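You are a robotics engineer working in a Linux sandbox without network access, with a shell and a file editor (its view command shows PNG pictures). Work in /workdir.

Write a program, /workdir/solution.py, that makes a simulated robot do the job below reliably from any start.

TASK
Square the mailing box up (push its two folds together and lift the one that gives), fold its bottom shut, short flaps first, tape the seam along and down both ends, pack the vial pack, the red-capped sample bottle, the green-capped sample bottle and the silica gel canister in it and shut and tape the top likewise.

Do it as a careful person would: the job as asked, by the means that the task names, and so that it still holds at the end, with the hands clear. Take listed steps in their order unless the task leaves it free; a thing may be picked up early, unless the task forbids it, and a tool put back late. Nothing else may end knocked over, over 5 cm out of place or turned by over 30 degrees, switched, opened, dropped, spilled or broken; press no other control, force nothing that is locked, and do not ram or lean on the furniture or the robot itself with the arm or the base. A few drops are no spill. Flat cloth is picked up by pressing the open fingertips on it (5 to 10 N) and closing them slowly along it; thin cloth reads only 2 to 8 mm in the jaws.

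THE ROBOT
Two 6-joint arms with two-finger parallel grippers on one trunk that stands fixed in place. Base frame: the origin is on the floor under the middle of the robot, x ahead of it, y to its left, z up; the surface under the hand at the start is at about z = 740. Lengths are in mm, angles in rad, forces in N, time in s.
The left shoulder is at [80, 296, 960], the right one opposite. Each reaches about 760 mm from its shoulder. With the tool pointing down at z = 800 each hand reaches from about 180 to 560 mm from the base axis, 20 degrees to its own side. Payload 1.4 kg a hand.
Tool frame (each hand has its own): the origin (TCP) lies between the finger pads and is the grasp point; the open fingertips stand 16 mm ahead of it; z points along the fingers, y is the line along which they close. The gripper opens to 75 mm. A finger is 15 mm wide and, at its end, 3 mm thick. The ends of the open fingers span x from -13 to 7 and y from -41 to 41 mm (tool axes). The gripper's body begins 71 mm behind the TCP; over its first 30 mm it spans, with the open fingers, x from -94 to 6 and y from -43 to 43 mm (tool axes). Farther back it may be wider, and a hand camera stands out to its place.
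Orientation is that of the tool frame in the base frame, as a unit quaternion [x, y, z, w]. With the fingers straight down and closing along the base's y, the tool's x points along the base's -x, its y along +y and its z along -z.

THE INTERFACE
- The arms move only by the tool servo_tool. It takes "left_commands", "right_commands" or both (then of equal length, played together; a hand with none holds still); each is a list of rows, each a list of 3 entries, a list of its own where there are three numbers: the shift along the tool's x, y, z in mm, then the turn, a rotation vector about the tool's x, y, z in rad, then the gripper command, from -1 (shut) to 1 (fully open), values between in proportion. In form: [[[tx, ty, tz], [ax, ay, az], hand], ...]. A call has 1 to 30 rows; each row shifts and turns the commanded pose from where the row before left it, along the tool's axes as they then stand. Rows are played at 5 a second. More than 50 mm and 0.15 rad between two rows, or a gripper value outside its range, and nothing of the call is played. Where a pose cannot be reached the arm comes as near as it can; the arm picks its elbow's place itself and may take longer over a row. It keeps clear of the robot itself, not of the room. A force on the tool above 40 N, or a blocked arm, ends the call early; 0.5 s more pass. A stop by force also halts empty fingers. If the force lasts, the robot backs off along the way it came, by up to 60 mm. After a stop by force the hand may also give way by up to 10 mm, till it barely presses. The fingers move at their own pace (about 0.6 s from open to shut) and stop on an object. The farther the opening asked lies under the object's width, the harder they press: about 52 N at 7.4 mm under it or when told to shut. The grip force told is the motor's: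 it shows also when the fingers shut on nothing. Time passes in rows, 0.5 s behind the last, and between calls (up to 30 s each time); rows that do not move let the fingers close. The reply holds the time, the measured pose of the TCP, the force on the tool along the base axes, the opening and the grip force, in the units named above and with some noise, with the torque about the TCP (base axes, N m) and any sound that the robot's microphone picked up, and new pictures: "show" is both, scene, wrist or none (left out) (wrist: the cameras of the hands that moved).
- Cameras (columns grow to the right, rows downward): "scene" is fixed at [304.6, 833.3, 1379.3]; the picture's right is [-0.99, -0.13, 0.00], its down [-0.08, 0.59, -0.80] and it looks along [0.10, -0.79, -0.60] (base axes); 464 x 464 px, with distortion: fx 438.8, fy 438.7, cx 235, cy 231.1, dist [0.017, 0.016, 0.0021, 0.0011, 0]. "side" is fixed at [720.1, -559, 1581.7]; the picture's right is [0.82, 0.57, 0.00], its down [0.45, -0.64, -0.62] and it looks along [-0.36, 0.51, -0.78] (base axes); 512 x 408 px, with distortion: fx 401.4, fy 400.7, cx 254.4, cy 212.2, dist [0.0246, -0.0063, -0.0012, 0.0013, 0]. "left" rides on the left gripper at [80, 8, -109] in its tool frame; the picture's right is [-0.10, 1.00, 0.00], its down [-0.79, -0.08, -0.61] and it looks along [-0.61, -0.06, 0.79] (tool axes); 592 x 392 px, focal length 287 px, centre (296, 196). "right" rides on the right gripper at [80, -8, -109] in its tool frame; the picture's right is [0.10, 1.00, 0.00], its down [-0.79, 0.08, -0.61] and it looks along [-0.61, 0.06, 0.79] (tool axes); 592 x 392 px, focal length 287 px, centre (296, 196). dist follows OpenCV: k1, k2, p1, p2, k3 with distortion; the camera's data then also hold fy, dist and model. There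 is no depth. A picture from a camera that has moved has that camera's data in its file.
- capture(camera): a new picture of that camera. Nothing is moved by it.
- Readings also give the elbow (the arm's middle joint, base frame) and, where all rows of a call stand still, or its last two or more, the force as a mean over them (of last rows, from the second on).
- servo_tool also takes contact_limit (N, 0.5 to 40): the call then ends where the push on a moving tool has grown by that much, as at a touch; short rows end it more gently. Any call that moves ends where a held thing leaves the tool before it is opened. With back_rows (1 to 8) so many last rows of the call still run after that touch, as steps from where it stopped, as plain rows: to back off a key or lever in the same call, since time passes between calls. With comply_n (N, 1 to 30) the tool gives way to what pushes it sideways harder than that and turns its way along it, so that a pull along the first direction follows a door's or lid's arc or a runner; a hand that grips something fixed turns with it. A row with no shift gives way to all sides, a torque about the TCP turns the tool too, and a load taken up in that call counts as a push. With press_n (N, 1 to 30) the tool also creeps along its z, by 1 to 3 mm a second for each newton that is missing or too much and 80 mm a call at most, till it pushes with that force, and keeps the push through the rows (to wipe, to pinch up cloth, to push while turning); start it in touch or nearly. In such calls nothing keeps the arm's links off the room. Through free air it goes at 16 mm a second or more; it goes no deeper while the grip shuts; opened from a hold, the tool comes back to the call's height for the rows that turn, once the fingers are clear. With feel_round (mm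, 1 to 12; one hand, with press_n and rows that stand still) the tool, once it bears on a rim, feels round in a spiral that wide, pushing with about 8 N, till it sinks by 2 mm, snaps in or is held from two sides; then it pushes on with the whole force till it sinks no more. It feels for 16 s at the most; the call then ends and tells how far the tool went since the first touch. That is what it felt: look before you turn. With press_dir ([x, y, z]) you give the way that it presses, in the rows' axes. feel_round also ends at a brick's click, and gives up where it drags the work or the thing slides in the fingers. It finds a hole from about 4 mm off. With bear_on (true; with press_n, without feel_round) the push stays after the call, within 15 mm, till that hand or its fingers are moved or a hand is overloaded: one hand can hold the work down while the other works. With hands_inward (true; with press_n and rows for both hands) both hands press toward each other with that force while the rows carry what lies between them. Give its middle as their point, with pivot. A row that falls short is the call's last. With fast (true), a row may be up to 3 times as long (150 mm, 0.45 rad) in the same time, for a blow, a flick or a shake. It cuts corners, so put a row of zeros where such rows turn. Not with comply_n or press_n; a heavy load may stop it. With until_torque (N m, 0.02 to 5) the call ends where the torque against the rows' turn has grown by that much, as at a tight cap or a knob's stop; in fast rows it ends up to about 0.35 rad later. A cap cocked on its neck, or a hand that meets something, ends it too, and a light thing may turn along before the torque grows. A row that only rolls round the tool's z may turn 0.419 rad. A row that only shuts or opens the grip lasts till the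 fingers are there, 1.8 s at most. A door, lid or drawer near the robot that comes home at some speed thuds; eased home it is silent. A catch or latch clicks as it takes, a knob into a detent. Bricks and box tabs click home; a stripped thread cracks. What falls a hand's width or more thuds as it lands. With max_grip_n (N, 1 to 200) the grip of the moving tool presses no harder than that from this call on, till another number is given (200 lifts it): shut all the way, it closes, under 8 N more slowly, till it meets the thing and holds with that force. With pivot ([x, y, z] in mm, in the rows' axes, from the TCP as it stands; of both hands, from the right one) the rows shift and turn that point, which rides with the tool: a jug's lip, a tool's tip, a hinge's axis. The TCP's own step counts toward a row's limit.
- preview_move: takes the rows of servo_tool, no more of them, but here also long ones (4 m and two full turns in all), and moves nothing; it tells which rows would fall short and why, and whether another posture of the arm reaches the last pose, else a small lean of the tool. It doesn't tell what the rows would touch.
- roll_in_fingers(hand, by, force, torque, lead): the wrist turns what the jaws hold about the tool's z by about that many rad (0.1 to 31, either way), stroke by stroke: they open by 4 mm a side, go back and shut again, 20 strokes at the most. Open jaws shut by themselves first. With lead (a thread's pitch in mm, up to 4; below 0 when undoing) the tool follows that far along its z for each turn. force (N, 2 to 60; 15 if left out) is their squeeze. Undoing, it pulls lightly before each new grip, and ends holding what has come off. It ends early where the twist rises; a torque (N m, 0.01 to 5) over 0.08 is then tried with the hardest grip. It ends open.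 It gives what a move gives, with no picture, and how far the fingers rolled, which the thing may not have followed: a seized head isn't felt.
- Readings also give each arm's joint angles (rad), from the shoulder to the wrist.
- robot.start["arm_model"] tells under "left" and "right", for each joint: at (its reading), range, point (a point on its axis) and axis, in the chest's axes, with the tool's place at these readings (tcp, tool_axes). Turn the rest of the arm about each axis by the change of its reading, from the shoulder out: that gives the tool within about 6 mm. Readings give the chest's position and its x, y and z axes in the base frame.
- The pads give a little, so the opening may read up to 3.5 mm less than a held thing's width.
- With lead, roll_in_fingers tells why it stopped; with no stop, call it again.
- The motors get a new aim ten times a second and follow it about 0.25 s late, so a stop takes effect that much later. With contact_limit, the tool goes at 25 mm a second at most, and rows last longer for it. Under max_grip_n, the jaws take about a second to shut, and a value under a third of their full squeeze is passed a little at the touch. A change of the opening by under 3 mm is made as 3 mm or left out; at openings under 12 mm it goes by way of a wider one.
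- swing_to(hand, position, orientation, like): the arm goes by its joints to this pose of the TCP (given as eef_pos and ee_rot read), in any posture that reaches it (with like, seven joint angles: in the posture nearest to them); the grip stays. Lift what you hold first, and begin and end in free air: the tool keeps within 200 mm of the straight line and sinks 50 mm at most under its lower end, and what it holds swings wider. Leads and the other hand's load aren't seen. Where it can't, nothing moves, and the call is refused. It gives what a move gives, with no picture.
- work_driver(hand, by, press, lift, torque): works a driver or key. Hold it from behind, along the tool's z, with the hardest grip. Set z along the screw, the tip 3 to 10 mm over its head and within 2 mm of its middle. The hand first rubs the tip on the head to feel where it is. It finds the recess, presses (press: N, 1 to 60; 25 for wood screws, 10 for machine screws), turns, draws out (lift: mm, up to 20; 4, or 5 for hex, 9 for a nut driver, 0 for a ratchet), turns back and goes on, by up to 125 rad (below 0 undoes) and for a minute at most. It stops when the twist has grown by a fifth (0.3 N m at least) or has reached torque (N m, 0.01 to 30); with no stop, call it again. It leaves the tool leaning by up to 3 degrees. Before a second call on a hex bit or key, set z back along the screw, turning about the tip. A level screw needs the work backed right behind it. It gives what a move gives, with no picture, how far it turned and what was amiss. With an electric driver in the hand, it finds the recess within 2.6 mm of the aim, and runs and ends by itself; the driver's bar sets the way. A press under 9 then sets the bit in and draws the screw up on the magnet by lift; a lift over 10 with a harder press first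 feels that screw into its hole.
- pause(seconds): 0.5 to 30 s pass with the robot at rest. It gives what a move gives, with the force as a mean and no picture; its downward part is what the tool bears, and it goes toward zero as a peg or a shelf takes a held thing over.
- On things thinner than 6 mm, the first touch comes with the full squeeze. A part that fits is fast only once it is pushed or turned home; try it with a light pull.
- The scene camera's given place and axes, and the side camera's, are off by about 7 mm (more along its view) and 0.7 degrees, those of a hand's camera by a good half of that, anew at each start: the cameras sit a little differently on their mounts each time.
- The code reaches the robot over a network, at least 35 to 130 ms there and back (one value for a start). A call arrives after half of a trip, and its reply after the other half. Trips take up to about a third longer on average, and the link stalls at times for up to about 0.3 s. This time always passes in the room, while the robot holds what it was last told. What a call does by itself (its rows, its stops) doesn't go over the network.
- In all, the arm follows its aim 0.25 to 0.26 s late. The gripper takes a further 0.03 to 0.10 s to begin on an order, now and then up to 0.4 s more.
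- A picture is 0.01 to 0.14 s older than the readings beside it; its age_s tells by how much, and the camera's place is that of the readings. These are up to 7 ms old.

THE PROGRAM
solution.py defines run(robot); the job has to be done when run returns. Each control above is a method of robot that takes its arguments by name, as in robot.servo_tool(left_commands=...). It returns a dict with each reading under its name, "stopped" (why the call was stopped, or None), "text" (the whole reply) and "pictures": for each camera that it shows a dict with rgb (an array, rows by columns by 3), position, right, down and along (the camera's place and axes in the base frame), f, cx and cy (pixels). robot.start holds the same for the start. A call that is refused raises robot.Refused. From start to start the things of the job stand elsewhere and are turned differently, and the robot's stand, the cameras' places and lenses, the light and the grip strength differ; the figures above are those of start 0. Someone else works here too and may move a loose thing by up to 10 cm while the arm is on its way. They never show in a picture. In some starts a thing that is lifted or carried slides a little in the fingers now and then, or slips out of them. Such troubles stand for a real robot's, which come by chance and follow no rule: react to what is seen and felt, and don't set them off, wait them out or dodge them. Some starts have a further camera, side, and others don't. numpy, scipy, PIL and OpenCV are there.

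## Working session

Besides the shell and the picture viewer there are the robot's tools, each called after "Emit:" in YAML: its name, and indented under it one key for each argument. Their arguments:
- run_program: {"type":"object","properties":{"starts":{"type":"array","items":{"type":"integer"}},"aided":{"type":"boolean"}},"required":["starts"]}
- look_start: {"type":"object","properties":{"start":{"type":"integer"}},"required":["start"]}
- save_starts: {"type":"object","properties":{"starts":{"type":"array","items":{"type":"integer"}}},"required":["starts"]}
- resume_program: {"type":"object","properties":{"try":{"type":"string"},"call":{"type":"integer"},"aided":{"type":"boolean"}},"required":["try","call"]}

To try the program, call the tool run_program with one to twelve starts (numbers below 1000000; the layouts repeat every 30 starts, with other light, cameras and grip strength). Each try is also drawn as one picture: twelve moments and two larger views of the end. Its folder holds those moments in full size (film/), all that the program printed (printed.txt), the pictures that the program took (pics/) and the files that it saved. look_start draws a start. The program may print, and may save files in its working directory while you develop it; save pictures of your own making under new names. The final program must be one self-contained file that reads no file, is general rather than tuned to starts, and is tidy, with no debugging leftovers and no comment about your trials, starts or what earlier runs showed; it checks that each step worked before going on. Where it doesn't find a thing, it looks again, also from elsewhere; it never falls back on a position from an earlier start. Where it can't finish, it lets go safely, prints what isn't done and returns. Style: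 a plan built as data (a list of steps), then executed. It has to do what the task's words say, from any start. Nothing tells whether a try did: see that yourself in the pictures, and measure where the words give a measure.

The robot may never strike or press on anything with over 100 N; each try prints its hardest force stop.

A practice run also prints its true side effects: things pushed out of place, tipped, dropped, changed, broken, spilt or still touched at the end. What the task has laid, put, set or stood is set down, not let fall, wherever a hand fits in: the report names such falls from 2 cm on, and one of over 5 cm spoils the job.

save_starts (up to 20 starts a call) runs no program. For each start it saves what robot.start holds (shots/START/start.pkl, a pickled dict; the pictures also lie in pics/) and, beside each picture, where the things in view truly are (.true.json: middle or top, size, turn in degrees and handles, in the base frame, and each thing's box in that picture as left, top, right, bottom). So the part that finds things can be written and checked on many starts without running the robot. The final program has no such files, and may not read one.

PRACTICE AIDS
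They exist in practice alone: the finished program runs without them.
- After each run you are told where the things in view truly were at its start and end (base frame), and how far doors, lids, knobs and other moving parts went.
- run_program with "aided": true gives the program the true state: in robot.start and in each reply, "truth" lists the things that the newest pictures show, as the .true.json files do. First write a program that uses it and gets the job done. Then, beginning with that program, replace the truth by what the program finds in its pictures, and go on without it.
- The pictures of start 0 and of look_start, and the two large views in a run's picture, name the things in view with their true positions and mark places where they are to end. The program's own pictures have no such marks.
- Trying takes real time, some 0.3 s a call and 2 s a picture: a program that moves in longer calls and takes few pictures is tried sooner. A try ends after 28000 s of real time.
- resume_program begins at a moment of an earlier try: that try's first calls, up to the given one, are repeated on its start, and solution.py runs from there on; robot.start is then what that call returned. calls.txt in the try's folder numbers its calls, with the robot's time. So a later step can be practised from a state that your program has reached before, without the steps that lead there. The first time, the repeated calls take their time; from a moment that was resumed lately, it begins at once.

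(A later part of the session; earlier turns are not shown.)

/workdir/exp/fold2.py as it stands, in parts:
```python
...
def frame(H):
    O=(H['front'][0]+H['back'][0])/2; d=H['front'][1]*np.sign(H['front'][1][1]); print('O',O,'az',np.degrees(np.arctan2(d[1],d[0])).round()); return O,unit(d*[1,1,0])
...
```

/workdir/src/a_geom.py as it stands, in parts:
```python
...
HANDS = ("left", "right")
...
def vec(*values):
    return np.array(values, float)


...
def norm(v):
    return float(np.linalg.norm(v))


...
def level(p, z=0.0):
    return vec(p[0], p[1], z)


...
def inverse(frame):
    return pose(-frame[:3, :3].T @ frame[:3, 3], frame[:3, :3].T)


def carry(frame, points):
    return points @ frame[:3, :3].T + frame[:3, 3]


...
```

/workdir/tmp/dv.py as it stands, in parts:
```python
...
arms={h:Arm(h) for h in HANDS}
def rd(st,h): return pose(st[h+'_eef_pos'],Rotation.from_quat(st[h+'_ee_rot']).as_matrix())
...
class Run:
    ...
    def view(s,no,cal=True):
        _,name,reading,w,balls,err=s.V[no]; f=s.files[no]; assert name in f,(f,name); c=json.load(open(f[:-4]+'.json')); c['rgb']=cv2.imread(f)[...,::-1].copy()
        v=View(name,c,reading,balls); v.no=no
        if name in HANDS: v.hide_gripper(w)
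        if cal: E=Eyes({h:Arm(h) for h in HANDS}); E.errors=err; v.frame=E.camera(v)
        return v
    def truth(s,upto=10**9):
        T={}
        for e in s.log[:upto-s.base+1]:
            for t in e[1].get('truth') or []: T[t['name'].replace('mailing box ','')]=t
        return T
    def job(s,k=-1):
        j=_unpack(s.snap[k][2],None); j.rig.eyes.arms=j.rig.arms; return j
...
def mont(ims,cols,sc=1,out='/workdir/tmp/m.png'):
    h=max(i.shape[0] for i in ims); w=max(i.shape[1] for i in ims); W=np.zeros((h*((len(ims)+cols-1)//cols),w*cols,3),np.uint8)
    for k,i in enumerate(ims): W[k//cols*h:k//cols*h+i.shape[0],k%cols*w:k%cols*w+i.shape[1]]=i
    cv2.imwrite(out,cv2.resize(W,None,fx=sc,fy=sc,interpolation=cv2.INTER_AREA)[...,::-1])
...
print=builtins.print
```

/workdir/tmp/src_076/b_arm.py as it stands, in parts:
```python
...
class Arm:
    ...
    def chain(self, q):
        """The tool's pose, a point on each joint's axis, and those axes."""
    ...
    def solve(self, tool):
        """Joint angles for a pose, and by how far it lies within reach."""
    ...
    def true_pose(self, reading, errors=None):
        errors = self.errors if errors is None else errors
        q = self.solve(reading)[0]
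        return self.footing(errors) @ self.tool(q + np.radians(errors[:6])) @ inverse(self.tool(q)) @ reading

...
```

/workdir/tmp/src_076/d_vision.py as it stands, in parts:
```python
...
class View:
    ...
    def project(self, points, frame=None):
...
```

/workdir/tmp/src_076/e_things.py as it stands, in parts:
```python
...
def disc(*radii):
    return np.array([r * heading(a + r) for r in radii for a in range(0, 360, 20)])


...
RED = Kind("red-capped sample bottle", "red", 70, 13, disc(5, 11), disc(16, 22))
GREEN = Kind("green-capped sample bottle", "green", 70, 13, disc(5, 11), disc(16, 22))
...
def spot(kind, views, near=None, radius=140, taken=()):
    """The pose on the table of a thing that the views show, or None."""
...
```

```bash
cd /workdir && cat lg; ./lg 77:0 489 506 l "mailing box"; cat tmp/dv.py
```

```text
#!/usr/bin/env python3
# lg run[:start] from to [names]
exec(open('/workdir/tmp/dv.py').read())
R=Run(sys.argv[1]); a,b=int(sys.argv[2]),int(sys.argv[3]); T=R.truth(a); j=R.job(0 if R.base else 1); hs=sys.argv[4] if len(sys.argv)>4 else 'lr'; extra=sys.argv[5].split(',') if len(sys.argv)>5 else []
for i in range(a,min(b+1,R.base+len(R.log))):
    n,r,aim=R.log[i-R.base]
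    for t in r.get('truth') or []: T[t['name'].replace('mailing box ','')]=t
    if 'left_eef_pos' not in r: continue
    o=f"{i} {n[:4]}"
    for h in HANDS:
        if h[0] in hs: o+=f" {h[0].upper()}{carry(j.rig.arms[h].true_pose(rd(r,h)),TIP).round()} F{vec(*r[h+'_contact_force']).round()} w{r[h+'_width']:.0f}"
    m=T.get('mailing box',{}); o+=f" {m.get('centre')} {m.get('yaw')} t{m.get('tilt')} "+' '.join(f"{sh(k)}={t['now']:.0f}" for k,t in T.items() if 'now' in t and abs(t['now'])>3 and k not in('right wall','left wall'))
    for e in extra: o+=' '+str([(t['centre'],t.get('yaw'),t.get('tilt')) for k,t in T.items() if e in k])
    print(o.replace('. ',' ').replace('.]',']').replace('.0,',',').replace('  ',' '),(r.get('stopped') or '')[:60],*[l[7:] for l in r['text'].split('\n') if l.startswith('heard')])
490 serv L[295 -33 963] F[ 2 -0 0] w38 [508, -96, 793.0] -67.0 t90 bbf=90 rbf=90 bw=92 fbf=90 lbf=90 rtf=89 ftf=48 ltf=95 [([508, -96, 793.0], -67, 90)] 
491 serv L[298 -40 915] F[0 1 2] w38 [508, -96, 793.0] -67.0 t90 bbf=90 rbf=90 bw=92 fbf=90 lbf=90 rtf=89 ftf=48 ltf=95 [([508, -96, 793.0], -67, 90)] 
492 serv L[316 -86 892] F[-1 1 1] w38 [508, -96, 793.0] -67.0 t90 bbf=90 rbf=90 bw=92 fbf=90 lbf=90 rtf=89 ftf=48 ltf=95 [([508, -96, 793.0], -67, 90)] 
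493 serv L[319 -88 895] F[-1 1 1] w38 [508, -96, 793.0] -67.0 t90 bbf=90 rbf=90 bw=92 fbf=90 lbf=90 rtf=89 ftf=48 ltf=95 [([508, -96, 793.0], -67, 90)] 
494 serv L[319 -89 895] F[0 1 1] w3 [510, -96, 792.0] -67.0 t90 bbf=90 rbf=90 bw=92 fbf=90 lbf=90 rtf=89 ftf=48 ltf=95 [([510, -96, 792.0], -67, 90)] 
495 serv L[ 300 -113 897] F[-0 2 0] w3 [490, -93, 793.0] -59.0 t90 bbf=90 rbf=90 bw=92 fbf=90 lbf=90 rtf=89 ftf=48 ltf=95 [([490, -93, 793.0], -59, 90)] 
499 serv L[379 -82 901] F[ 0 6 29] w3 [526, -108, 809.0] -56.0 t74 bbf=90 rbf=90 bw=92 fbf=90 lbf=90 btf=52 rtf=89 ftf=49 ltf=95 [([526, -108, 809.0], -56, 74)] 
500 paus L[379 -83 901] F[ 1 6 28] w3 [526, -109, 809.0] -56.0 t73 bbf=90 rbf=90 bw=92 fbf=90 lbf=90 btf=52 rtf=89 ftf=49 ltf=95 [([526, -109, 809.0], -56, 73)] 
501 serv L[335 -90 877] F[ 0 -0 -0] w3 [492, -94, 792.0] -61.0 t90 bbf=90 rbf=90 bw=92 fbf=90 lbf=90 btf=49 rtf=89 ftf=48 ltf=95 [([492, -94, 792.0], -61, 90)] 
502 serv L[333 -90 878] F[ 1 -1 -1] w23 [493, -94, 792.0] -61.0 t90 bbf=90 rbf=90 bw=92 fbf=90 lbf=90 btf=40 rtf=89 ftf=48 ltf=95 [([493, -94, 792.0], -61, 90)] 
503 serv L[314 -29 950] F[ 0 0 -3] w23 [494, -91, 792.0] -64.0 t90 bbf=90 rbf=90 bw=92 fbf=90 lbf=90 btf=29 rtf=88 ftf=48 ltf=95 [([494, -91, 792.0], -64, 90)] 
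504 serv L[ 294 197 1088] F[-0 -1 -3] w75 [494, -91, 792.0] -64.0 t90 bbf=90 rbf=90 bw=92 fbf=90 lbf=90 btf=29 rtf=88 ftf=48 ltf=95 [([494, -91, 792.0], -64, 90)] 
import pickle,json,glob,sys,time,os
for f in sorted(glob.glob('/workdir/src/?_*.py'))+['/workdir/src/dev.py']: exec(compile(open(f).read(),f,'exec'))
arms={h:Arm(h) for h in HANDS}
def rd(st,h): return pose(st[h+'_eef_pos'],Rotation.from_quat(st[h+'_ee_rot']).as_matrix())
def mkview(st,n,pic):
    balls=np.vstack([arms[h].balls(rd(st,h),st[h+'_width']) for h in HANDS if h!=n])
    v=View(n,pic,rd(st,n) if n in HANDS else None,balls)
    if n in HANDS: v.hide_gripper(st[n+'_width'])
    return v
def shot(s):
    st=pickle.load(open(f'/workdir/shots/{s}/start.pkl','rb')); T={}
    for f in glob.glob(f'/workdir/shots/{s}/pics/*.true.json'):
        for t in json.load(open(f))['things']: T[t['name'].replace('mailing box ','')]=t
    return st,T,[mkview(st,n,p) for n,p in st['pictures'].items()]
def rundir(r):
    r,*s=str(r).split(':'); return glob.glob(f'/workdir/runs/{int(r):03d}_'+(f'start{s[0]}' if s else '*'))[0]
class Run:
    def __init__(s,r):
        s.d=rundir(r); s.__dict__.update(pickle.load(open(s.d+'/log.pkl','rb'))); s.V={v[0]:v for v in s.views}
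        fs=sorted(f for f in glob.glob(s.d+'/pics/*.png') if '/000_' not in f); fs=fs[len(fs)-len(s.views):]; s.files=dict(zip(s.V,fs))
    def view(s,no,cal=True):
        _,name,reading,w,balls,err=s.V[no]; f=s.files[no]; assert name in f,(f,name); c=json.load(open(f[:-4]+'.json')); c['rgb']=cv2.imread(f)[...,::-1].copy()
        v=View(name,c,reading,balls); v.no=no
        if name in HANDS: v.hide_gripper(w)
        if cal: E=Eyes({h:Arm(h) for h in HANDS}); E.errors=err; v.frame=E.camera(v)
        return v
    def truth(s,upto=10**9):
        T={}
        for e in s.log[:upto-s.base+1]:
            for t in e[1].get('truth') or []: T[t['name'].replace('mailing box ','')]=t
        return T
    def job(s,k=-1):
        j=_unpack(s.snap[k][2],None); j.rig.eyes.arms=j.rig.arms; return j
def draw(v,box,k=2):
    im=cv2.resize(v.rgb,None,fx=k,fy=k,interpolation=cv2.INTER_CUBIC)
    c=box.corners() if isinstance(box,Box) else box; m,n,e=v.rim(c)
    if len(m):
        px=v.project(m@c.reshape(-1,3)); o=v.find_edges(px,n,3)
        for p,x in zip(px,o): cv2.circle(im,tuple(((p+.5)*k-.5).round().astype(int)),max(1,k//2+1),(0,255,0) if abs(x)<1 else (255,255,0) if abs(x)<3 else (255,0,0),-1)
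    return im
def mont(ims,cols,sc=1,out='/workdir/tmp/m.png'):
    h=max(i.shape[0] for i in ims); w=max(i.shape[1] for i in ims); W=np.zeros((h*((len(ims)+cols-1)//cols),w*cols,3),np.uint8)
    for k,i in enumerate(ims): W[k//cols*h:k//cols*h+i.shape[0],k%cols*w:k%cols*w+i.shape[1]]=i
    cv2.imwrite(out,cv2.resize(W,None,fx=sc,fy=sc,interpolation=cv2.INTER_AREA)[...,::-1])
def trueflat(T):
    m=T.get('mailing box')
    if m: return flat_box(vec(*m['centre'])+85*heading(m['yaw']),m['yaw'])
    k=T.get('back wall') or T['left wall']; a=azimuth(vec(*k['axis']))+90; return flat_box(vec(*k['centre'])+(-85 if 'back wall' in T else 120)*heading(a),a)
def clearance(a,b): return (np.linalg.norm(a[:,None,:3]-b[None,:,:3],axis=2)-a[:,None,3]-b[None,:,3]).min()
def ortho(v,c,yaw,z,W=120,H=120,s=2):
    a,b=np.meshgrid(np.arange(W*s)/s-W/2,H/2-np.arange(H*s)/s); P=level(c,z)+a[...,None]*heading(yaw)+b[...,None]*heading(yaw+90)
    return v.sample(v.rgb,v.project(P)).copy()
def gridon(im,s=2,step=20):
    H,W=im.shape[:2]
    for x in range(-400,401,step):
        for y in range(-400,401,step): cv2.circle(im,(int(W/2+x*s),int(H/2+y*s)),2 if x==y==0 else 1,(0,255,0),-1)
    return im
print=builtins.print
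```

```bash
cd /workdir && cat > tmp/v1.py <<'E'
exec(open('/workdir/tmp/dv.py').read())
for r,c in (('77:0',499),('77:3',486),('77:9',434),('77:17',566),('77:14',504),('77:25',467)):
    R=Run(r); n,rep,aim=R.log[c]; j=R.job(1); a=j.rig.arms['left']
    q=np.array(rep['left_joint angles']); print(r,n,np.degrees(q).round(),'aim',np.degrees(a.solve(aim['left'])[0]).round(),rep['left_contact_force'],rep['left_ft_torque'],rep['left_elbow'])
    T=a.true_pose(rd(rep,'left')); P=a.chain(a.solve(T)[0])[1]; print('   ',P[2:5].round().tolist(),'cam',carry(T,vec(80,8,-109)).round(), 'x',T[:3,0].round(2),'z',T[:3,2].round(2))
    if r=='77:0': print(rep['text'][:900])
E
python3 tmp/v1.py; ls runs/077_start0/film runs/077_start14/film runs/077_start25/film
```

```text
77:0 servo_tool [ 30.  48.   0. 125. -85.  45.  74.] aim [-32.  55. 129. -79. -47. -81.] [0.5, 5.9, 29.1] [3.42, -0.42, 0.76] [245.9, 190.0, 1135.9]
    [[241.0, 187.0, 1139.0], [311.0, 144.0, 900.0], [373.0, 105.0, 906.0]] cam [279.  19. 857.] x [-0.9 -0.2 -0.4] z [ 0.2 -1.   0.1]
time_s: 998.0
left_eef_pos: [385.2, -63.2, 892.8]
left_ee_rot: [0.023, 0.699, -0.688, 0.197]
left_contact_force: [0.5, 5.9, 29.1]
left_ft_torque: [3.42, -0.42, 0.76]
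left_width: 3.1
left_grip_force: 51.8
left_joint angles: [0.532, 0.84, 0.0, 2.19, -1.492, 0.778, 1.283]
left_elbow: [245.9, 190.0, 1135.9]
right_eef_pos: [295.3, -232.0, 1099.8]
right_ee_rot: [0.094, 0.919, 0.37, 0.096]
right_contact_force: [0.0, 0.2, 0.1]
right_ft_torque: [-0.02, -0.02, -0.02]
right_width: 75.0
right_grip_force: 0.1
right_joint angles: [-0.22, -0.108, 0.0, 1.625, 1.492, 0.796, 0.038]
right_elbow: [52.0, -298.0, 1222.0]
left joints allow a turn about the tool's z of: [2.618, -0.524]
chest position: [-0.4, 0.2, 959.8]
chest axes: [[1.0, 0.0, 0.0004], [0.0, 1.0, -0.0002], [-0.0004, 0.0002, 1.0]]
77:3 servo_tool [ 32.  53.   0. 131. -91.  44.  81.] aim [-33.  54. 133. -84. -48. -81.] [3.0, -0.4, 5.3] [-0.24, -0.23, 0.01] [254.0, 175.9, 1120.0]
    [[253.0, 171.0, 1117.0], [290.0, 147.0, 868.0], [352.0, 106.0, 863.0]] cam [246.  23. 835.] x [-1.  -0.2 -0.1] z [ 0.2 -1.  -0.1]
77:9 servo_tool [ 35.  52.   0. 132. -92.  50.  74.] aim [-35.  53. 133. -85. -41. -75.] [-0.2, 0.8, 5.1] [-0.29, -0.38, -0.04] [246.0, 170.1, 1123.8]
    [[253.0, 175.0, 1120.0], [292.0, 150.0, 872.0], [353.0, 110.0, 866.0]] cam [248.  28. 837.] x [-1.  -0.2 -0.1] z [ 0.2 -1.  -0.1]
77:17 servo_tool [ 35.  52.   0. 130. -90.  48.  80.] aim [-35.  55. 130. -83. -43. -80.] [0.1, 0.8, 6.1] [-0.19, -0.32, 0.05] [248.1, 167.8, 1121.1]
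    [[251.0, 171.0, 1119.0], [289.0, 146.0, 871.0], [351.0, 104.0, 865.0]] cam [244.  24. 836.] x [-1.  -0.2 -0.1] z [ 0.2 -1.  -0.1]
77:14 servo_tool [ 31.  47.   0. 127. -86.  44.  72.] aim [-32.  56. 129. -79. -49. -79.] [1.9, 5.6, 29.5] [3.63, -0.39, 0.69] [243.8, 191.0, 1140.0]
    [[236.0, 187.0, 1144.0], [299.0, 146.0, 903.0], [362.0, 107.0, 909.0]] cam [269.  19. 859.] x [-0.9 -0.3 -0.4] z [ 0.3 -1.   0.1]
77:25 servo_tool [ 32.  47.   0. 128. -89.  48.  69.] aim [-34.  55. 131. -82. -44. -75.] [0.3, 6.1, 28.8] [3.43, -0.24, 0.61] [240.1, 186.8, 1140.9]
    [[241.0, 189.0, 1141.0], [307.0, 148.0, 901.0], [369.0, 109.0, 907.0]] cam [277.  21. 859.] x [-0.9 -0.3 -0.3] z [ 0.3 -1.   0.1]
runs/077_start0/film:
00_0s.png
01_63s.png
02_102s.png
03_158s.png
04_241s.png
05_341s.png
06_509s.png
07_663s.png
08_751s.png
09_848s.png
10_990s.png
11_1180s.png

runs/077_start14/film:
00_0s.png
01_57s.png
02_94s.png
03_134s.png
04_182s.png
05_255s.png
06_412s.png
07_577s.png
08_756s.png
09_883s.png
10_1039s.png
11_1195s.png

runs/077_start25/film:
00_0s.png
01_56s.png
02_103s.png
03_148s.png
04_211s.png
05_340s.png
06_453s.png
07_689s.png
08_805s.png
09_927s.png
10_1042s.png
11_1142s.png
```

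```bash
cd /workdir && cat > tmp/v1.py <<'E'
exec(open('/workdir/tmp/dv.py').read())
R=Run('77:0')
for c in (495,499):
    print(c)
    for t in R.log[c][1]['truth']: print('  ',{k:v for k,v in t.items() if k in('name','centre','yaw','tilt','axis','now','size')})
E
python3 tmp/v1.py | cut -c1-200
```

```text
495
   {'name': 'mailing box', 'centre': [490.0, -93.0, 793.0], 'size': [240.0, 101.0, 4.0], 'yaw': -59.0, 'tilt': 90}
   {'name': 'vial pack', 'centre': [463.0, -112.0, 766.0], 'size': [80.0, 45.0, 38.0], 'yaw': -60.0, 'tilt': 0}
   {'name': 'red-capped sample bottle', 'centre': [416.0, -119.0, 781.0], 'size': [38.0, 38.0, 70.0], 'yaw': 42.0, 'tilt': 7}
   {'name': 'green-capped sample bottle', 'centre': [379.0, -144.0, 779.0], 'size': [38.0, 38.0, 70.0], 'yaw': 110.0, 'tilt': 0}
   {'name': 'silica gel canister', 'centre': [417.0, -164.0, 767.0], 'size': [44.0, 44.0, 42.0], 'yaw': -121.0, 'tilt': 6}
   {'name': 'mailing box back top flap', 'centre': [344.0, -187.0, 887.0], 'axis': [-0.51, 0.86, 0.0], 'now': 0.1}
   {'name': 'mailing box left top flap', 'centre': [378.0, -71.0, 836.0], 'axis': [0.84, 0.54, 0.0], 'now': 95.0}
   {'name': 'mailing box left wall', 'centre': [355.0, -35.0, 793.0], 'axis': [0.0, 0.0, -1.0], 'now': 88.0}
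   {'name': 'mailing box back wall', 'centre': [344.0, -186.0, 793.0], 'axis': [0.0, 0.0, -1.0], 'now': 92.0}
   {'name': 'mailing box front top flap', 'centre': [463.0, -109.0, 872.0], 'axis': [0.51, -0.86, 0.0], 'now': 48.3}
   {'name': 'mailing box left bottom flap', 'centre': [378.0, -71.0, 746.0], 'axis': [-0.84, -0.54, 0.0], 'now': 89.7}
   {'name': 'mailing box back bottom flap', 'centre': [381.0, -164.0, 742.0], 'axis': [0.51, -0.86, 0.0], 'now': 89.9}
   {'name': 'mailing box right top flap', 'centre': [456.0, -208.0, 840.0], 'axis': [-0.84, -0.54, 0.0], 'now': 88.6}
   {'name': 'mailing box right bottom flap', 'centre': [456.0, -208.0, 746.0], 'axis': [0.84, 0.54, 0.0], 'now': 89.7}
   {'name': 'mailing box right wall', 'centre': [479.0, -244.0, 792.0], 'axis': [0.0, 0.0, -1.0], 'now': 88.0}
   {'name': 'blue tape gun', 'centre': [475.0, -458.0, 769.0], 'size': [307.0, 125.0, 58.0], 'yaw': 70.0, 'tilt': 0}
499
   {'name': 'mailing box', 'centre': [526.0, -108.0, 809.0], 'size': [240.0, 101.0, 4.0], 'yaw': -56.0, 'tilt': 74}
   {'name': 'vial pack', 'centre': [500.0, -129.0, 792.0], 'size': [80.0, 45.0, 38.0], 'yaw': -60.0, 'tilt': 20}
   {'name': 'mailing box inside', 'size': [228.0, 158.0], 'yaw': -56.0}
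   {'name': 'red-capped sample bottle', 'centre': [457.0, -127.0, 813.0], 'size': [38.0, 38.0, 70.0], 'yaw': 37.0, 'tilt': 17}
   {'name': 'green-capped sample bottle', 'centre': [418.0, -162.0, 828.0], 'size': [38.0, 38.0, 70.0], 'yaw': 113.0, 'tilt': 20}
   {'name': 'silica gel canister', 'centre': [464.0, -170.0, 809.0], 'size': [44.0, 44.0, 42.0], 'yaw': -114.0, 'tilt': 19}
   {'name': 'mailing box left top flap', 'centre': [420.0, -75.0, 861.0], 'axis': [0.8, 0.53, -0.29], 'now': 95.0}
   {'name': 'mailing box left wall', 'centre': [389.0, -54.0, 813.0], 'axis': [-0.14, -0.3, -0.94], 'now': 88.0}
   {'name': 'mailing box back top flap', 'centre': [426.0, -159.0, 923.0], 'axis': [-0.55, 0.81, -0.18], 'now': 51.9}
   {'name': 'mailing box front top flap', 'centre': [511.0, -100.0, 893.0], 'axis': [0.55, -0.81, 0.18], 'now': 48.9}
   {'name': 'mailing box left bottom flap', 'centre': [408.0, -103.0, 776.0], 'axis': [-0.8, -0.53, 0.29], 'now': 89.7}
   {'name': 'mailing box back wall', 'centre': [387.0, -199.0, 860.0], 'axis': [-0.14, -0.3, -0.94], 'now': 92.0}
   {'name': 'mailing box back bottom flap', 'centre': [415.0, -193.0, 799.0], 'axis': [0.55, -0.81, 0.18], 'now': 89.9}
   {'name': 'mailing box right top flap', 'centre': [506.0, -204.0, 894.0], 'axis': [-0.8, -0.53, 0.29], 'now': 88.8}
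   {'name': 'mailing box right bottom flap', 'centre': [493.0, -232.0, 804.0], 'axis': [0.8, 0.53, -0.29], 'now': 89.7}
   {'name': 'mailing box right wall', 'centre': [524.0, -252.0, 856.0], 'axis': [-0.14, -0.3, -0.94], 'now': 88.0}
```

```bash
cd /workdir && cat > tmp/v2.py <<'E'
exec(open('/workdir/tmp/dv.py').read())
# thing log: run from to name hand
R=Run(sys.argv[1]); nm,h=sys.argv[4],sys.argv[5]; j=R.job(1)
for i in range(int(sys.argv[2]),int(sys.argv[3])+1):
    n,r,aim=R.log[i-R.base]
    if h+'_eef_pos' not in r: continue
    t=[t for t in r.get('truth') or [] if nm in t['name']]
    T=j.rig.arms[h].true_pose(rd(r,h))
    print(i,n[:4],f"t{r['time_s']:.0f}",T[:3,3].round(),f"lean{np.degrees(np.arccos(-T[2,2])):.0f} w{r[h+'_width']:.0f} g{r[h+'_grip_force']:.0f}",[(x['centre'],x['yaw'],x['tilt']) for x in t],(r.get('stopped') or '')[:50],*[l[7:] for l in r['text'].split('\n') if l.startswith('heard')])
E
python3 tmp/v2.py 77:17 394 470 green left | sed 's/\.0//g'; python3 tmp/v2.py 77:17 598 616 gun right | sed 's/\.0//g'
```

```text
394 serv t801 [278. 276. 983.] lean1 w75 g0 [([291, 272, 775], 177, 0)] 
395 serv t802 [279. 276. 888.] lean0 w75 g0 [([291, 272, 775], 177, 0)] 
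397 serv t804 [279. 274. 876.] lean0 w63 g0 [([291, 272, 775], 177, 0)] 
398 serv t805 [279. 274. 848.] lean0 w57 g0 [([291, 272, 775], 177, 0)] 
399 serv t806 [278. 275. 844.] lean0 w57 g0 [([291, 272, 775], 177, 0)] 
400 serv t807 [279. 274. 844.] lean0 w57 g0 [([291, 272, 775], 177, 0)] 
401 serv t809 [282. 274. 812.] lean0 w57 g0 [([291, 272, 775], 177, 0)] 
402 serv t812 [280. 274. 810.] lean0 w27 g16 [([291, 272, 775], 177, 0)] 
403 serv t815 [278. 275. 864.] lean0 w0 g0 [([289, 273, 775], -180, 0)] stopped in row 5 (left hand): the held thing left 
404 paus t816 [278. 275. 864.] lean0 w0 g0 [([289, 273, 775], -180, 0)] 
405 serv t818 [278. 275. 864.] lean0 w0 g0 [([289, 273, 775], -180, 0)] 
406 serv t820 [278. 275. 864.] lean0 w0 g0 [([289, 273, 775], -180, 0)] 
407 serv t821 [278. 275. 864.] lean0 w20 g0 [([289, 273, 775], -180, 0)] 
408 serv t825 [ 278.  276. 1038.] lean9 w20 g0 [([289, 273, 775], -180, 0)] 
409 serv t827 [ 291.  225. 1091.] lean43 w74 g0 [([289, 273, 775], -180, 0)] 
410 swin t827 [ 291.  225. 1091.] lean43 w74 g0 [([289, 273, 775], -180, 0)] 
411 swin t828 [ 291.  225. 1091.] lean43 w74 g0 [([289, 273, 775], -180, 0)] 
414 serv t832 [404. -12. 962.] lean12 w74 g0 [([289, 273, 775], -180, 0)] 
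416 serv t834 [431.  -3. 962.] lean14 w74 g0 [([289, 273, 775], -180, 0)] 
418 serv t836 [377. -22. 960.] lean10 w74 g0 [([289, 273, 775], -180, 0)] 
420 serv t840 [282. 274. 980.] lean0 w74 g0 [([289, 273, 775], -180, 0)] 
421 serv t841 [282. 275. 886.] lean0 w74 g0 [([289, 273, 775], -180, 0)] 
423 serv t843 [280. 276. 875.] lean0 w60 g0 [([289, 273, 775], -180, 0)] 
424 serv t844 [280. 276. 847.] lean0 w57 g0 [([289, 273, 775], -180, 0)] 
425 serv t845 [279. 276. 845.] lean0 w57 g0 [([289, 273, 775], -180, 0)] 
426 serv t847 [279. 276. 810.] lean0 w57 g0 [([289, 273, 775], -180, 0)] 
427 serv t850 [278. 276. 808.] lean0 w27 g16 [([289, 274, 775], -180, 0)] 
428 serv t853 [278. 276. 873.] lean0 w0 g0 [([289, 280, 775], -177, 0)] stopped in row 6 (left hand): the held thing left 
429 paus t855 [278. 276. 873.] lean0 w0 g0 [([289, 280, 775], -177, 0)] 
430 serv t856 [278. 276. 873.] lean0 w0 g0 [([289, 280, 775], -177, 0)] 
431 serv t858 [278. 275. 873.] lean0 w0 g0 [([289, 280, 775], -177, 0)] 
432 serv t859 [278. 276. 873.] lean0 w20 g0 [([289, 280, 775], -177, 0)] 
433 serv t862 [ 279.  276. 1036.] lean9 w20 g0 [([289, 280, 775], -177, 0)] 
434 serv t864 [ 291.  226. 1092.] lean43 w75 g0 [([289, 280, 775], -177, 0)] 
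435 swin t865 [ 291.  226. 1092.] lean43 w75 g0 [([289, 280, 775], -177, 0)] 
436 swin t866 [ 291.  226. 1092.] lean43 w75 g0 [([289, 280, 775], -177, 0)] 
439 serv t870 [401. -11. 966.] lean12 w75 g0 [([289, 280, 775], -177, 0)] 
441 serv t872 [431.  -4. 963.] lean14 w75 g0 [([289, 280, 775], -177, 0)] 
443 serv t874 [378. -22. 961.] lean10 w75 g0 [([289, 280, 775], -177, 0)] 
445 serv t878 [278. 275. 980.] lean0 w75 g0 [([289, 280, 775], -177, 0)] 
446 serv t879 [279. 275. 886.] lean0 w75 g0 [([289, 280, 775], -177, 0)] 
448 serv t881 [278. 282. 875.] lean0 w57 g0 [([289, 280, 775], -177, 0)] 
449 serv t882 [280. 282. 848.] lean0 w57 g0 [([289, 280, 775], -177, 0)] 
450 serv t883 [279. 282. 845.] lean0 w57 g0 [([289, 280, 775], -177, 0)] 
451 serv t885 [279. 281. 808.] lean0 w57 g0 [([289, 280, 775], -177, 0)] 
452 serv t888 [278. 281. 807.] lean0 w27 g14 [([289, 279, 775], -177, 1)] 
453 serv t891 [278. 282. 918.] lean0 w1 g0 [([290, 276, 775], -175, 0)] stopped in row 9 (left hand): the held thing left 
454 paus t893 [277. 282. 918.] lean0 w0 g41 [([290, 276, 775], -175, 0)] 
455 serv t894 [277. 282. 918.] lean0 w0 g41 [([290, 276, 775], -175, 0)] 
456 serv t896 [277. 282. 918.] lean0 w0 g40 [([290, 276, 775], -175, 0)] 
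457 serv t898 [277. 282. 918.] lean0 w20 g0 [([290, 276, 775], -175, 0)] 
458 serv t900 [ 277.  281. 1037.] lean9 w20 g0 [([290, 276, 775], -175, 0)] 
459 serv t902 [ 292.  226. 1091.] lean43 w75 g0 [([290, 276, 775], -175, 0)] 
460 swin t903 [ 293.  226. 1092.] lean43 w75 g0 [([290, 276, 775], -175, 0)] 
461 swin t904 [ 293.  226. 1092.] lean43 w75 g0 [([290, 276, 775], -175, 0)] 
464 serv t908 [404. -11. 965.] lean12 w75 g0 [([290, 276, 775], -175, 0)] 
466 serv t910 [432.  -4. 964.] lean14 w75 g0 [([290, 276, 775], -175, 0)] 
468 serv t912 [378. -22. 960.] lean10 w75 g0 [([290, 276, 775], -175, 0)] 
470 serv t915 [278. 279. 979.] lean0 w75 g0 [([290, 276, 775], -175, 0)] 
598 serv t1187 [ 471. -524.  772.] lean0 w51 g0 [([478, -465, 769], 69, 0)] 
599 serv t1188 [ 471. -524.  771.] lean0 w22 g53 [([478, -465, 769], 69, 0)] 
601 serv t1191 [ 473. -523.  865.] lean0 w22 g53 [([479, -466, 862], 70, 0)] 
602 serv t1196 [ 452. -452. 1080.] lean60 w22 g53 [([434, -480, 1028], -163, 61)] 
603 serv t1199 [ 452. -451. 1081.] lean60 w22 g52 [([434, -480, 1029], -163, 61)] 
604 serv t1200 [ 452. -451. 1081.] lean60 w22 g53 [([434, -480, 1028], -163, 61)] 
605 serv t1203 [ 452. -451. 1081.] lean60 w22 g53 [([434, -480, 1029], -163, 61)] 
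606 serv t1205 [ 452. -451. 1081.] lean60 w22 g53 [([434, -480, 1029], -163, 61)] 
607 serv t1207 [ 452. -451. 1081.] lean60 w22 g53 [([434, -480, 1029], -163, 61)] 
608 serv t1208 [ 452. -451. 1081.] lean60 w22 g53 [([433, -480, 1029], -163, 61)] 
609 serv t1211 [ 569. -452. 1075.] lean84 w0 g39 [([600, -580, 767], 135, 176)] stopped in row 6 (right hand): the held thing left thud
610 paus t1212 [ 569. -452. 1075.] lean84 w0 g39 [([600, -580, 767], 135, 176)] 
611 serv t1214 [ 569. -452. 1075.] lean84 w20 g0 [([600, -580, 767], 135, 176)] 
612 serv t1216 [ 531. -469. 1078.] lean84 w20 g0 [([600, -580, 767], 135, 176)] 
613 serv t1217 [ 531. -469. 1078.] lean84 w20 g0 [([600, -580, 767], 135, 176)] 
614 serv t1220 [ 531. -469. 1078.] lean84 w20 g0 [([600, -580, 767], 135, 176)] 
615 serv t1223 [ 302. -250. 1087.] lean26 w75 g0 [] 
616 swin t1224 [ 302. -250. 1086.] lean26 w75 g0 [] 
```

View /workdir/runs/077_start17/film.png

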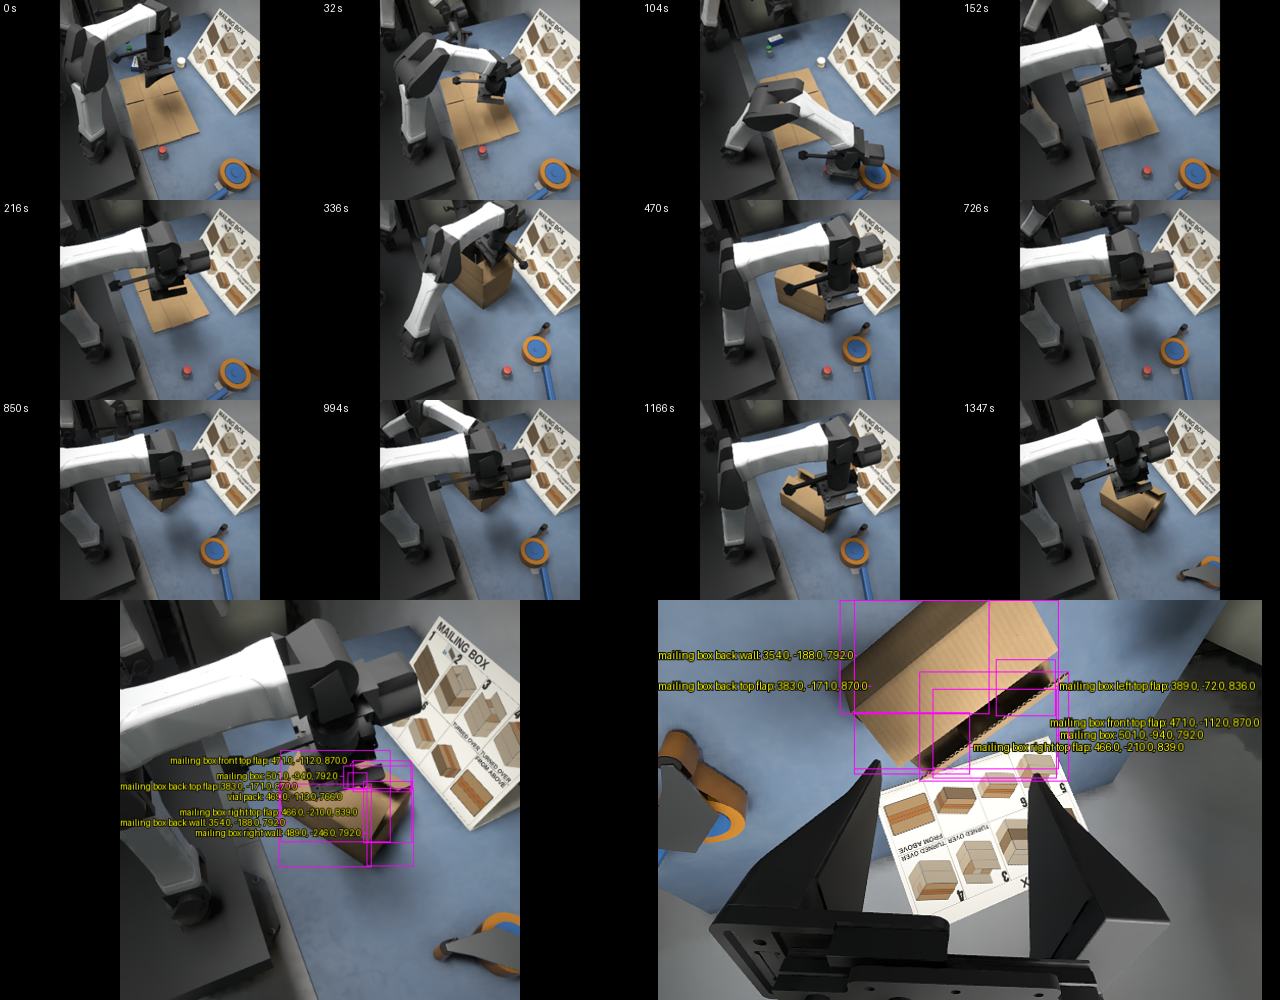

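```bash
cd /workdir && cat > tmp/v3.py <<'E'
exec(open('/workdir/tmp/dv.py').read())
# grasp offsets and slides in the hand
for r in sys.argv[1:]:
    R=Run(r); j=R.job(1); print('==',r)
    for h in HANDS:
        cur=None; out=[]
        for i,(n,rep,aim) in enumerate(R.log):
            if h+'_eef_pos' not in rep or not rep.get('truth'): continue
            w,g=rep[h+'_width'],rep[h+'_grip_force']; T=j.rig.arms[h].true_pose(rd(rep,h))
            if w>15 and g>8:
                c=[(norm(vec(*(t.get('handles') or [t['centre']])[0])-T[:3,3]),t) for t in rep['truth'] if 'mailing' not in t['name'] and 'centre' in t]
                if not c: continue
                d,t=min(c,key=lambda x:x[0])
                if d>70: continue
                p=carry(inverse(T),vec(*(t.get('handles') or [t['centre']])[0]))
                if cur is None: cur=[i,t['name'][:5],p,p,0]; 
                else:
                    if 'blue' not in cur[1]: cur[4]=max(cur[4],norm(p-cur[3]))
                    cur[3]=p
            elif cur: out.append(f"{cur[0]}{cur[1][:3]}{cur[2].round().astype(int).tolist()}>{(cur[3]-cur[2]).round().astype(int).tolist()}".replace(' ','')); cur=None
        print(h[0],*out)
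E
python3 tmp/v3.py 77:0 77:3 77:9 77:14 77:17 77:25 76:13 76:22 76:7
```

```text
== 77:0
l 37via[-3,-2,13]>[4,1,1] 89gre[-2,-3,34]>[3,4,-1] 104sil[10,3,11]>[-2,0,-1] 350via[3,1,14]>[0,-3,1] 407gre[3,1,33]>[-2,-3,0] 436sil[1,-1,11]>[-1,0,-1]
r 73red[-6,2,34]>[1,0,3] 122blu[32,3,1]>[-4,-1,3] 242blu[-36,-3,2]>[-1,0,0] 379red[-3,0,37]>[-3,3,-5]
== 77:3
l 37via[-4,-3,12]>[3,2,1] 82sil[6,0,6]>[-3,1,-2] 340via[3,-1,14]>[-1,-2,1] 422sil[3,0,11]>[-3,-3,1]
r 52red[-2,1,35]>[0,-1,0] 67gre[15,0,33]>[-1,0,0] 108blu[30,2,-1]>[-2,1,1] 225blu[-36,-2,-1]>[1,0,0] 367red[2,0,34]>[-1,2,0] 394gre[-3,0,34]>[0,1,-1] 519blu[-36,-2,0]>[-1,0,0] 620blu[-35,-2,0]>[-2,0,0] 720blu[-37,-2,-2]>[-3,-1,0] 821blu[-36,-3,1]>[-2,0,0]
== 77:9
l 37via[-2,5,12]>[-1,-3,0] 296via[-4,4,14]>[10,-3,1] 346gre[3,-2,34]>[0,3,0] 372sil[-5,5,12]>[9,-5,0]
r 52red[-3,5,32]>[6,-1,3] 81blu[27,6,0]>[-6,-2,2] 192blu[-32,-3,0]>[-1,-1,-1] 320red[3,3,35]>[-11,-2,-2] 466blu[-31,-4,0]>[1,0,-1] 562blu[-31,-4,-2]>[0,0,0] 614blu[-30,-4,0]>[1,1,0] 691blu[-30,-3,0]>[0,1,-1]
== 77:14
l 37via[-6,1,12]>[1,-3,0] 68gre[-6,1,33]>[1,-1,0] 347via[-10,-3,12]>[0,2,1] 410gre[-6,0,33]>[0,-1,1]
r 52red[-13,2,34]>[4,1,2] 82sil[-6,0,12]>[6,4,3] 123blu[27,4,1]>[-2,-6,-2] 238blu[-30,1,1]>[0,1,0] 381red[-6,4,37]>[1,-6,-1] 439sil[0,4,11]>[0,-8,-4]
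== 77:17
l 37via[-3,6,13]>[-7,-11,1] 88gre[-10,0,32]>[-1,-2,-1] 103sil[-3,0,13]>[-1,-3,-1] 347via[-7,-4,14]>[3,6,2] 402gre[-11,0,35]>[0,0,0] 427gre[-12,-1,33]>[0,0,0] 452gre[-11,-1,32]>[0,0,0] 477gre[-13,-1,32]>[5,5,2] 505sil[-9,-2,12]>[3,5,0]
r 53red[-8,-2,33]>[1,3,1] 128blu[25,-2,-2]>[2,0,18] 242blu[-37,2,-1]>[-1,0,1] 375red[-6,0,32]>[8,-2,3] 599blu[-37,2,2]>[1,-7,-1]
== 77:25
l 52gre[-2,2,33]>[-4,-1,0] 68sil[1,0,12]>[-3,1,-2] 322via[-2,0,14]>[5,-2,1] 378gre[-6,0,32]>[7,-1,0] 404sil[-2,2,13]>[4,-4,1]
r 36red[0,1,34]>[1,1,3] 102blu[27,1,0]>[-4,0,2] 215blu[-32,-2,-1]>[0,0,0] 349red[4,0,35]>[-4,1,-1]
== 76:13
l 51gre[-4,-5,33]>[5,0,2] 67sil[-5,-4,13]>[1,-2,1] 344via[-9,0,14]>[3,-1,-1] 394gre[1,-5,34]>[-3,6,-19] 417sil[-4,-4,9]>[4,3,-7]
r 37red[-3,-5,34]>[1,2,-1] 135blu[30,-2,2]>[1,3,0] 242blu[-38,-1,0]>[5,1,-1] 372red[-2,-3,32]>[2,2,-44]
== 76:22
l 38via[8,0,18]>[-1,-1,-1] 294via[0,0,16]>[1,0,-2] 345gre[1,0,35]>[0,0,-1] 371sil[-2,0,11]>[0,0,-1]
r 52red[1,-2,34]>[1,-2,2] 80blu[29,-3,-2]>[-1,6,2] 190blu[-37,-3,0]>[-1,0,0] 321red[-6,-4,36]>[1,6,-44]
== 76:7
l 37via[-1,5,12]>[4,-1,-2] 69gre[14,5,32]>[-3,0,-1] 84sil[3,5,10]>[-2,0,0] 337via[1,4,16]>[3,-4,1] 388gre[-1,4,33]>[4,-4,0] 412sil[3,4,11]>[3,-4,-1]
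r 52red[0,4,35]>[1,1,1] 112blu[27,6,0]>[-5,-3,1] 224blu[-32,-4,2]>[-1,0,0] 363red[0,4,35]>[-7,-4,-2] 377red[-5,1,-12]>[0,0,0]
```

```bash
cd /workdir && python3 tmp/v2.py 77:17 126 140 gun right | sed 's/\.0//g'; cat > tmp/v4.py <<'E'
exec(open('/workdir/tmp/dv.py').read())
ims=[]
for r,no,nm in (('77:17',396,'green'),('77:14',46,'red'),('77:0',401,'green')):
    R=Run(r); no=min(R.V,key=lambda k:abs(k-no)); v=R.view(no); T=R.truth(no); t=[t for k,t in T.items() if nm in k][0]; c=vec(*t['centre']); kind=GREEN if nm=='green' else RED
    p=spot(kind,[v],c); print(r,no,v.name,c,p[:3,3],v.frame[:3,3].round())
    k=5; px=v.project(level(c,800)).astype(int); im=cv2.resize(v.rgb,None,fx=k,fy=k,interpolation=cv2.INTER_CUBIC)
    for cc,col in ((c,(255,255,0)),(p[:3,3],(255,0,255))):
        for z,rad in((810,13.5),(795,13.5),(740,19)):
            for q in v.project(level(cc,z)+disc(rad)): cv2.circle(im,tuple(((q+.5)*k).astype(int)),2,col,-1)
    ims.append(im[max(0,px[1]-40)*k:(px[1]+60)*k,(px[0]-40)*k:(px[0]+40)*k])
mont(ims,3)
E
python3 tmp/v4.py
```

```text
126 serv t226 [ 408. -570.  804.] lean0 w51 g0 [([474, -544, 769], 9, 0)] 
127 serv t227 [ 409. -570.  769.] lean0 w51 g0 [([474, -544, 769], 9, 0)] 
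128 serv t228 [ 408. -570.  767.] lean0 w22 g52 [([474, -545, 769], 9, 0)] 
129 serv t231 [ 410. -569.  865.] lean0 w22 g54 [([473, -544, 835], 9, 10)] 
130 serv t234 [ 468. -528.  868.] lean0 w22 g53 [([477, -465, 838], 69, 10)] 
131 serv t236 [ 476. -528.  814.] lean3 w22 g52 [([486, -462, 788], 69, 8)] 
132 serv t237 [ 481. -526.  801.] lean4 w22 g53 [([492, -460, 778], 69, 6)] 
133 serv t238 [ 479. -527.  792.] lean3 w22 g53 [([491, -460, 772], 69, 3)] 
134 serv t240 [ 476. -529.  789.] lean2 w22 g53 [([489, -461, 771], 68, 2)] 
135 serv t242 [ 478. -529.  787.] lean3 w22 g53 [([489, -461, 770], 69, 2)] 
136 serv t243 [ 472. -529.  780.] lean1 w60 g0 [([490, -461, 769], 69, 0)] 
137 serv t246 [ 466. -526.  913.] lean1 w60 g0 [([490, -461, 769], 69, 0)] 
138 serv t247 [ 468. -527.  915.] lean1 w75 g0 [([490, -461, 769], 69, 0)] 
140 serv t252 [ 428. -245.  892.] lean12 w75 g0 [] 
77:17 396 left [291. 272. 775.] [280.3 273.7 740. ] [200. 293. 996.]
77:14 47 right [ 309. -212.  775.] [ 298. -217.  740.] [ 235. -243.  997.]
77:0 402 left [355. 470. 775.] [357.7 470.  740. ] [287. 434. 997.]
```

View /workdir/tmp/m.png

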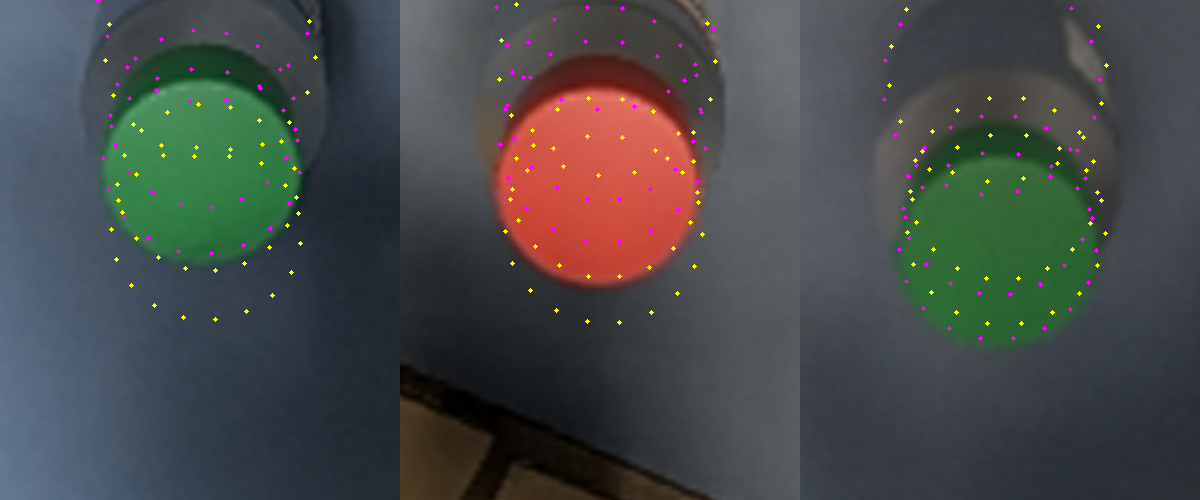

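```bash
cd /workdir && python3 tmp/v2.py 77:0 46 54 red right | sed 's/\.0//g'; python3 tmp/v2.py 77:17 62 70 green left | sed 's/\.0//g';  python3 tmp/v2.py 77:17 36 44 vial left | sed 's/\.0//g'; cat > tmp/v5.py <<'E'
exec(open('/workdir/tmp/dv.py').read())
ims=[]
for r,no in (('77:3',586),('77:9',534)):
    R=Run(r); ks=[k for k in R.V if no-8<=k<=no]; print(r,[(k,R.V[k][1]) for k in ks])
    for k in ks:
        if R.V[k][1] in HANDS: ims.append(R.view(k).rgb)
mont(ims[:6],2)
E
python3 tmp/v5.py
```

```text
46 serv t85 [ 302. -332.  979.] lean1 w75 g0 [([301, -331, 775], -74, 0)] 
47 serv t86 [ 303. -333.  886.] lean1 w75 g0 [([301, -331, 775], -74, 0)] 
49 serv t88 [ 295. -331.  874.] lean0 w57 g0 [([301, -331, 775], -74, 0)] 
50 serv t89 [ 296. -331.  846.] lean0 w57 g0 [([321, -354, 775], -76, 0)] 
51 serv t90 [ 297. -331.  811.] lean0 w57 g0 [([321, -354, 775], -76, 0)] 
52 serv t95 [ 294. -333.  811.] lean0 w0 g40 [([324, -339, 775], -84, 0)] 
53 paus t96 [ 294. -333.  811.] lean0 w0 g40 [([324, -339, 775], -84, 0)] 
54 serv t98 [ 292. -331.  812.] lean1 w20 g0 [([323, -344, 777], -83, 7)] 
62 serv t114 [335. 255. 978.] lean0 w75 g0 [([342, 255, 775], 164, 0)] 
63 serv t115 [334. 255. 885.] lean1 w75 g0 [([342, 255, 775], 164, 0)] 
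65 serv t116 [331. 255. 876.] lean0 w65 g0 [([387, 211, 775], 166, 0)] 
66 serv t118 [333. 255. 847.] lean0 w57 g0 [([409, 189, 775], 166, 0)] 
67 serv t119 [332. 256. 845.] lean0 w57 g0 [([409, 189, 775], 166, 0)] 
68 serv t120 [332. 255. 809.] lean0 w57 g0 [([409, 189, 775], 166, 0)] 
69 serv t125 [331. 256. 807.] lean0 w0 g0 [([409, 189, 775], 166, 0)] 
70 paus t126 [331. 256. 807.] lean0 w0 g0 [([409, 189, 775], 166, 0)] 
36 serv t66 [351. 171. 774.] lean0 w75 g0 [([351, 168, 759], 63, 0)] 
37 serv t69 [350. 172. 772.] lean0 w44 g15 [([354, 167, 759], 63, 0)] 
38 serv t71 [349. 173. 879.] lean1 w44 g16 [([353, 167, 866], 63, 1)] 
39 serv t76 [396. 353. 887.] lean0 w44 g15 [([407, 350, 873], -172, 1)] 
40 serv t78 [396. 354. 789.] lean0 w44 g15 [([407, 351, 776], -172, 0)] 
41 serv t79 [397. 353. 773.] lean0 w44 g15 [([407, 351, 760], -172, 0)] 
42 serv t80 [396. 354. 773.] lean0 w44 g16 [([407, 351, 759], -172, 0)] 
43 serv t81 [396. 355. 772.] lean0 w44 g16 [([407, 351, 759], -172, 0)] 
44 serv t82 [395. 355. 771.] lean0 w66 g0 [([407, 351, 759], -172, 0)] 
77:3 [(584, 'side'), (585, 'left'), (586, 'right')]
77:9 [(529, 'left'), (530, 'right')]
```

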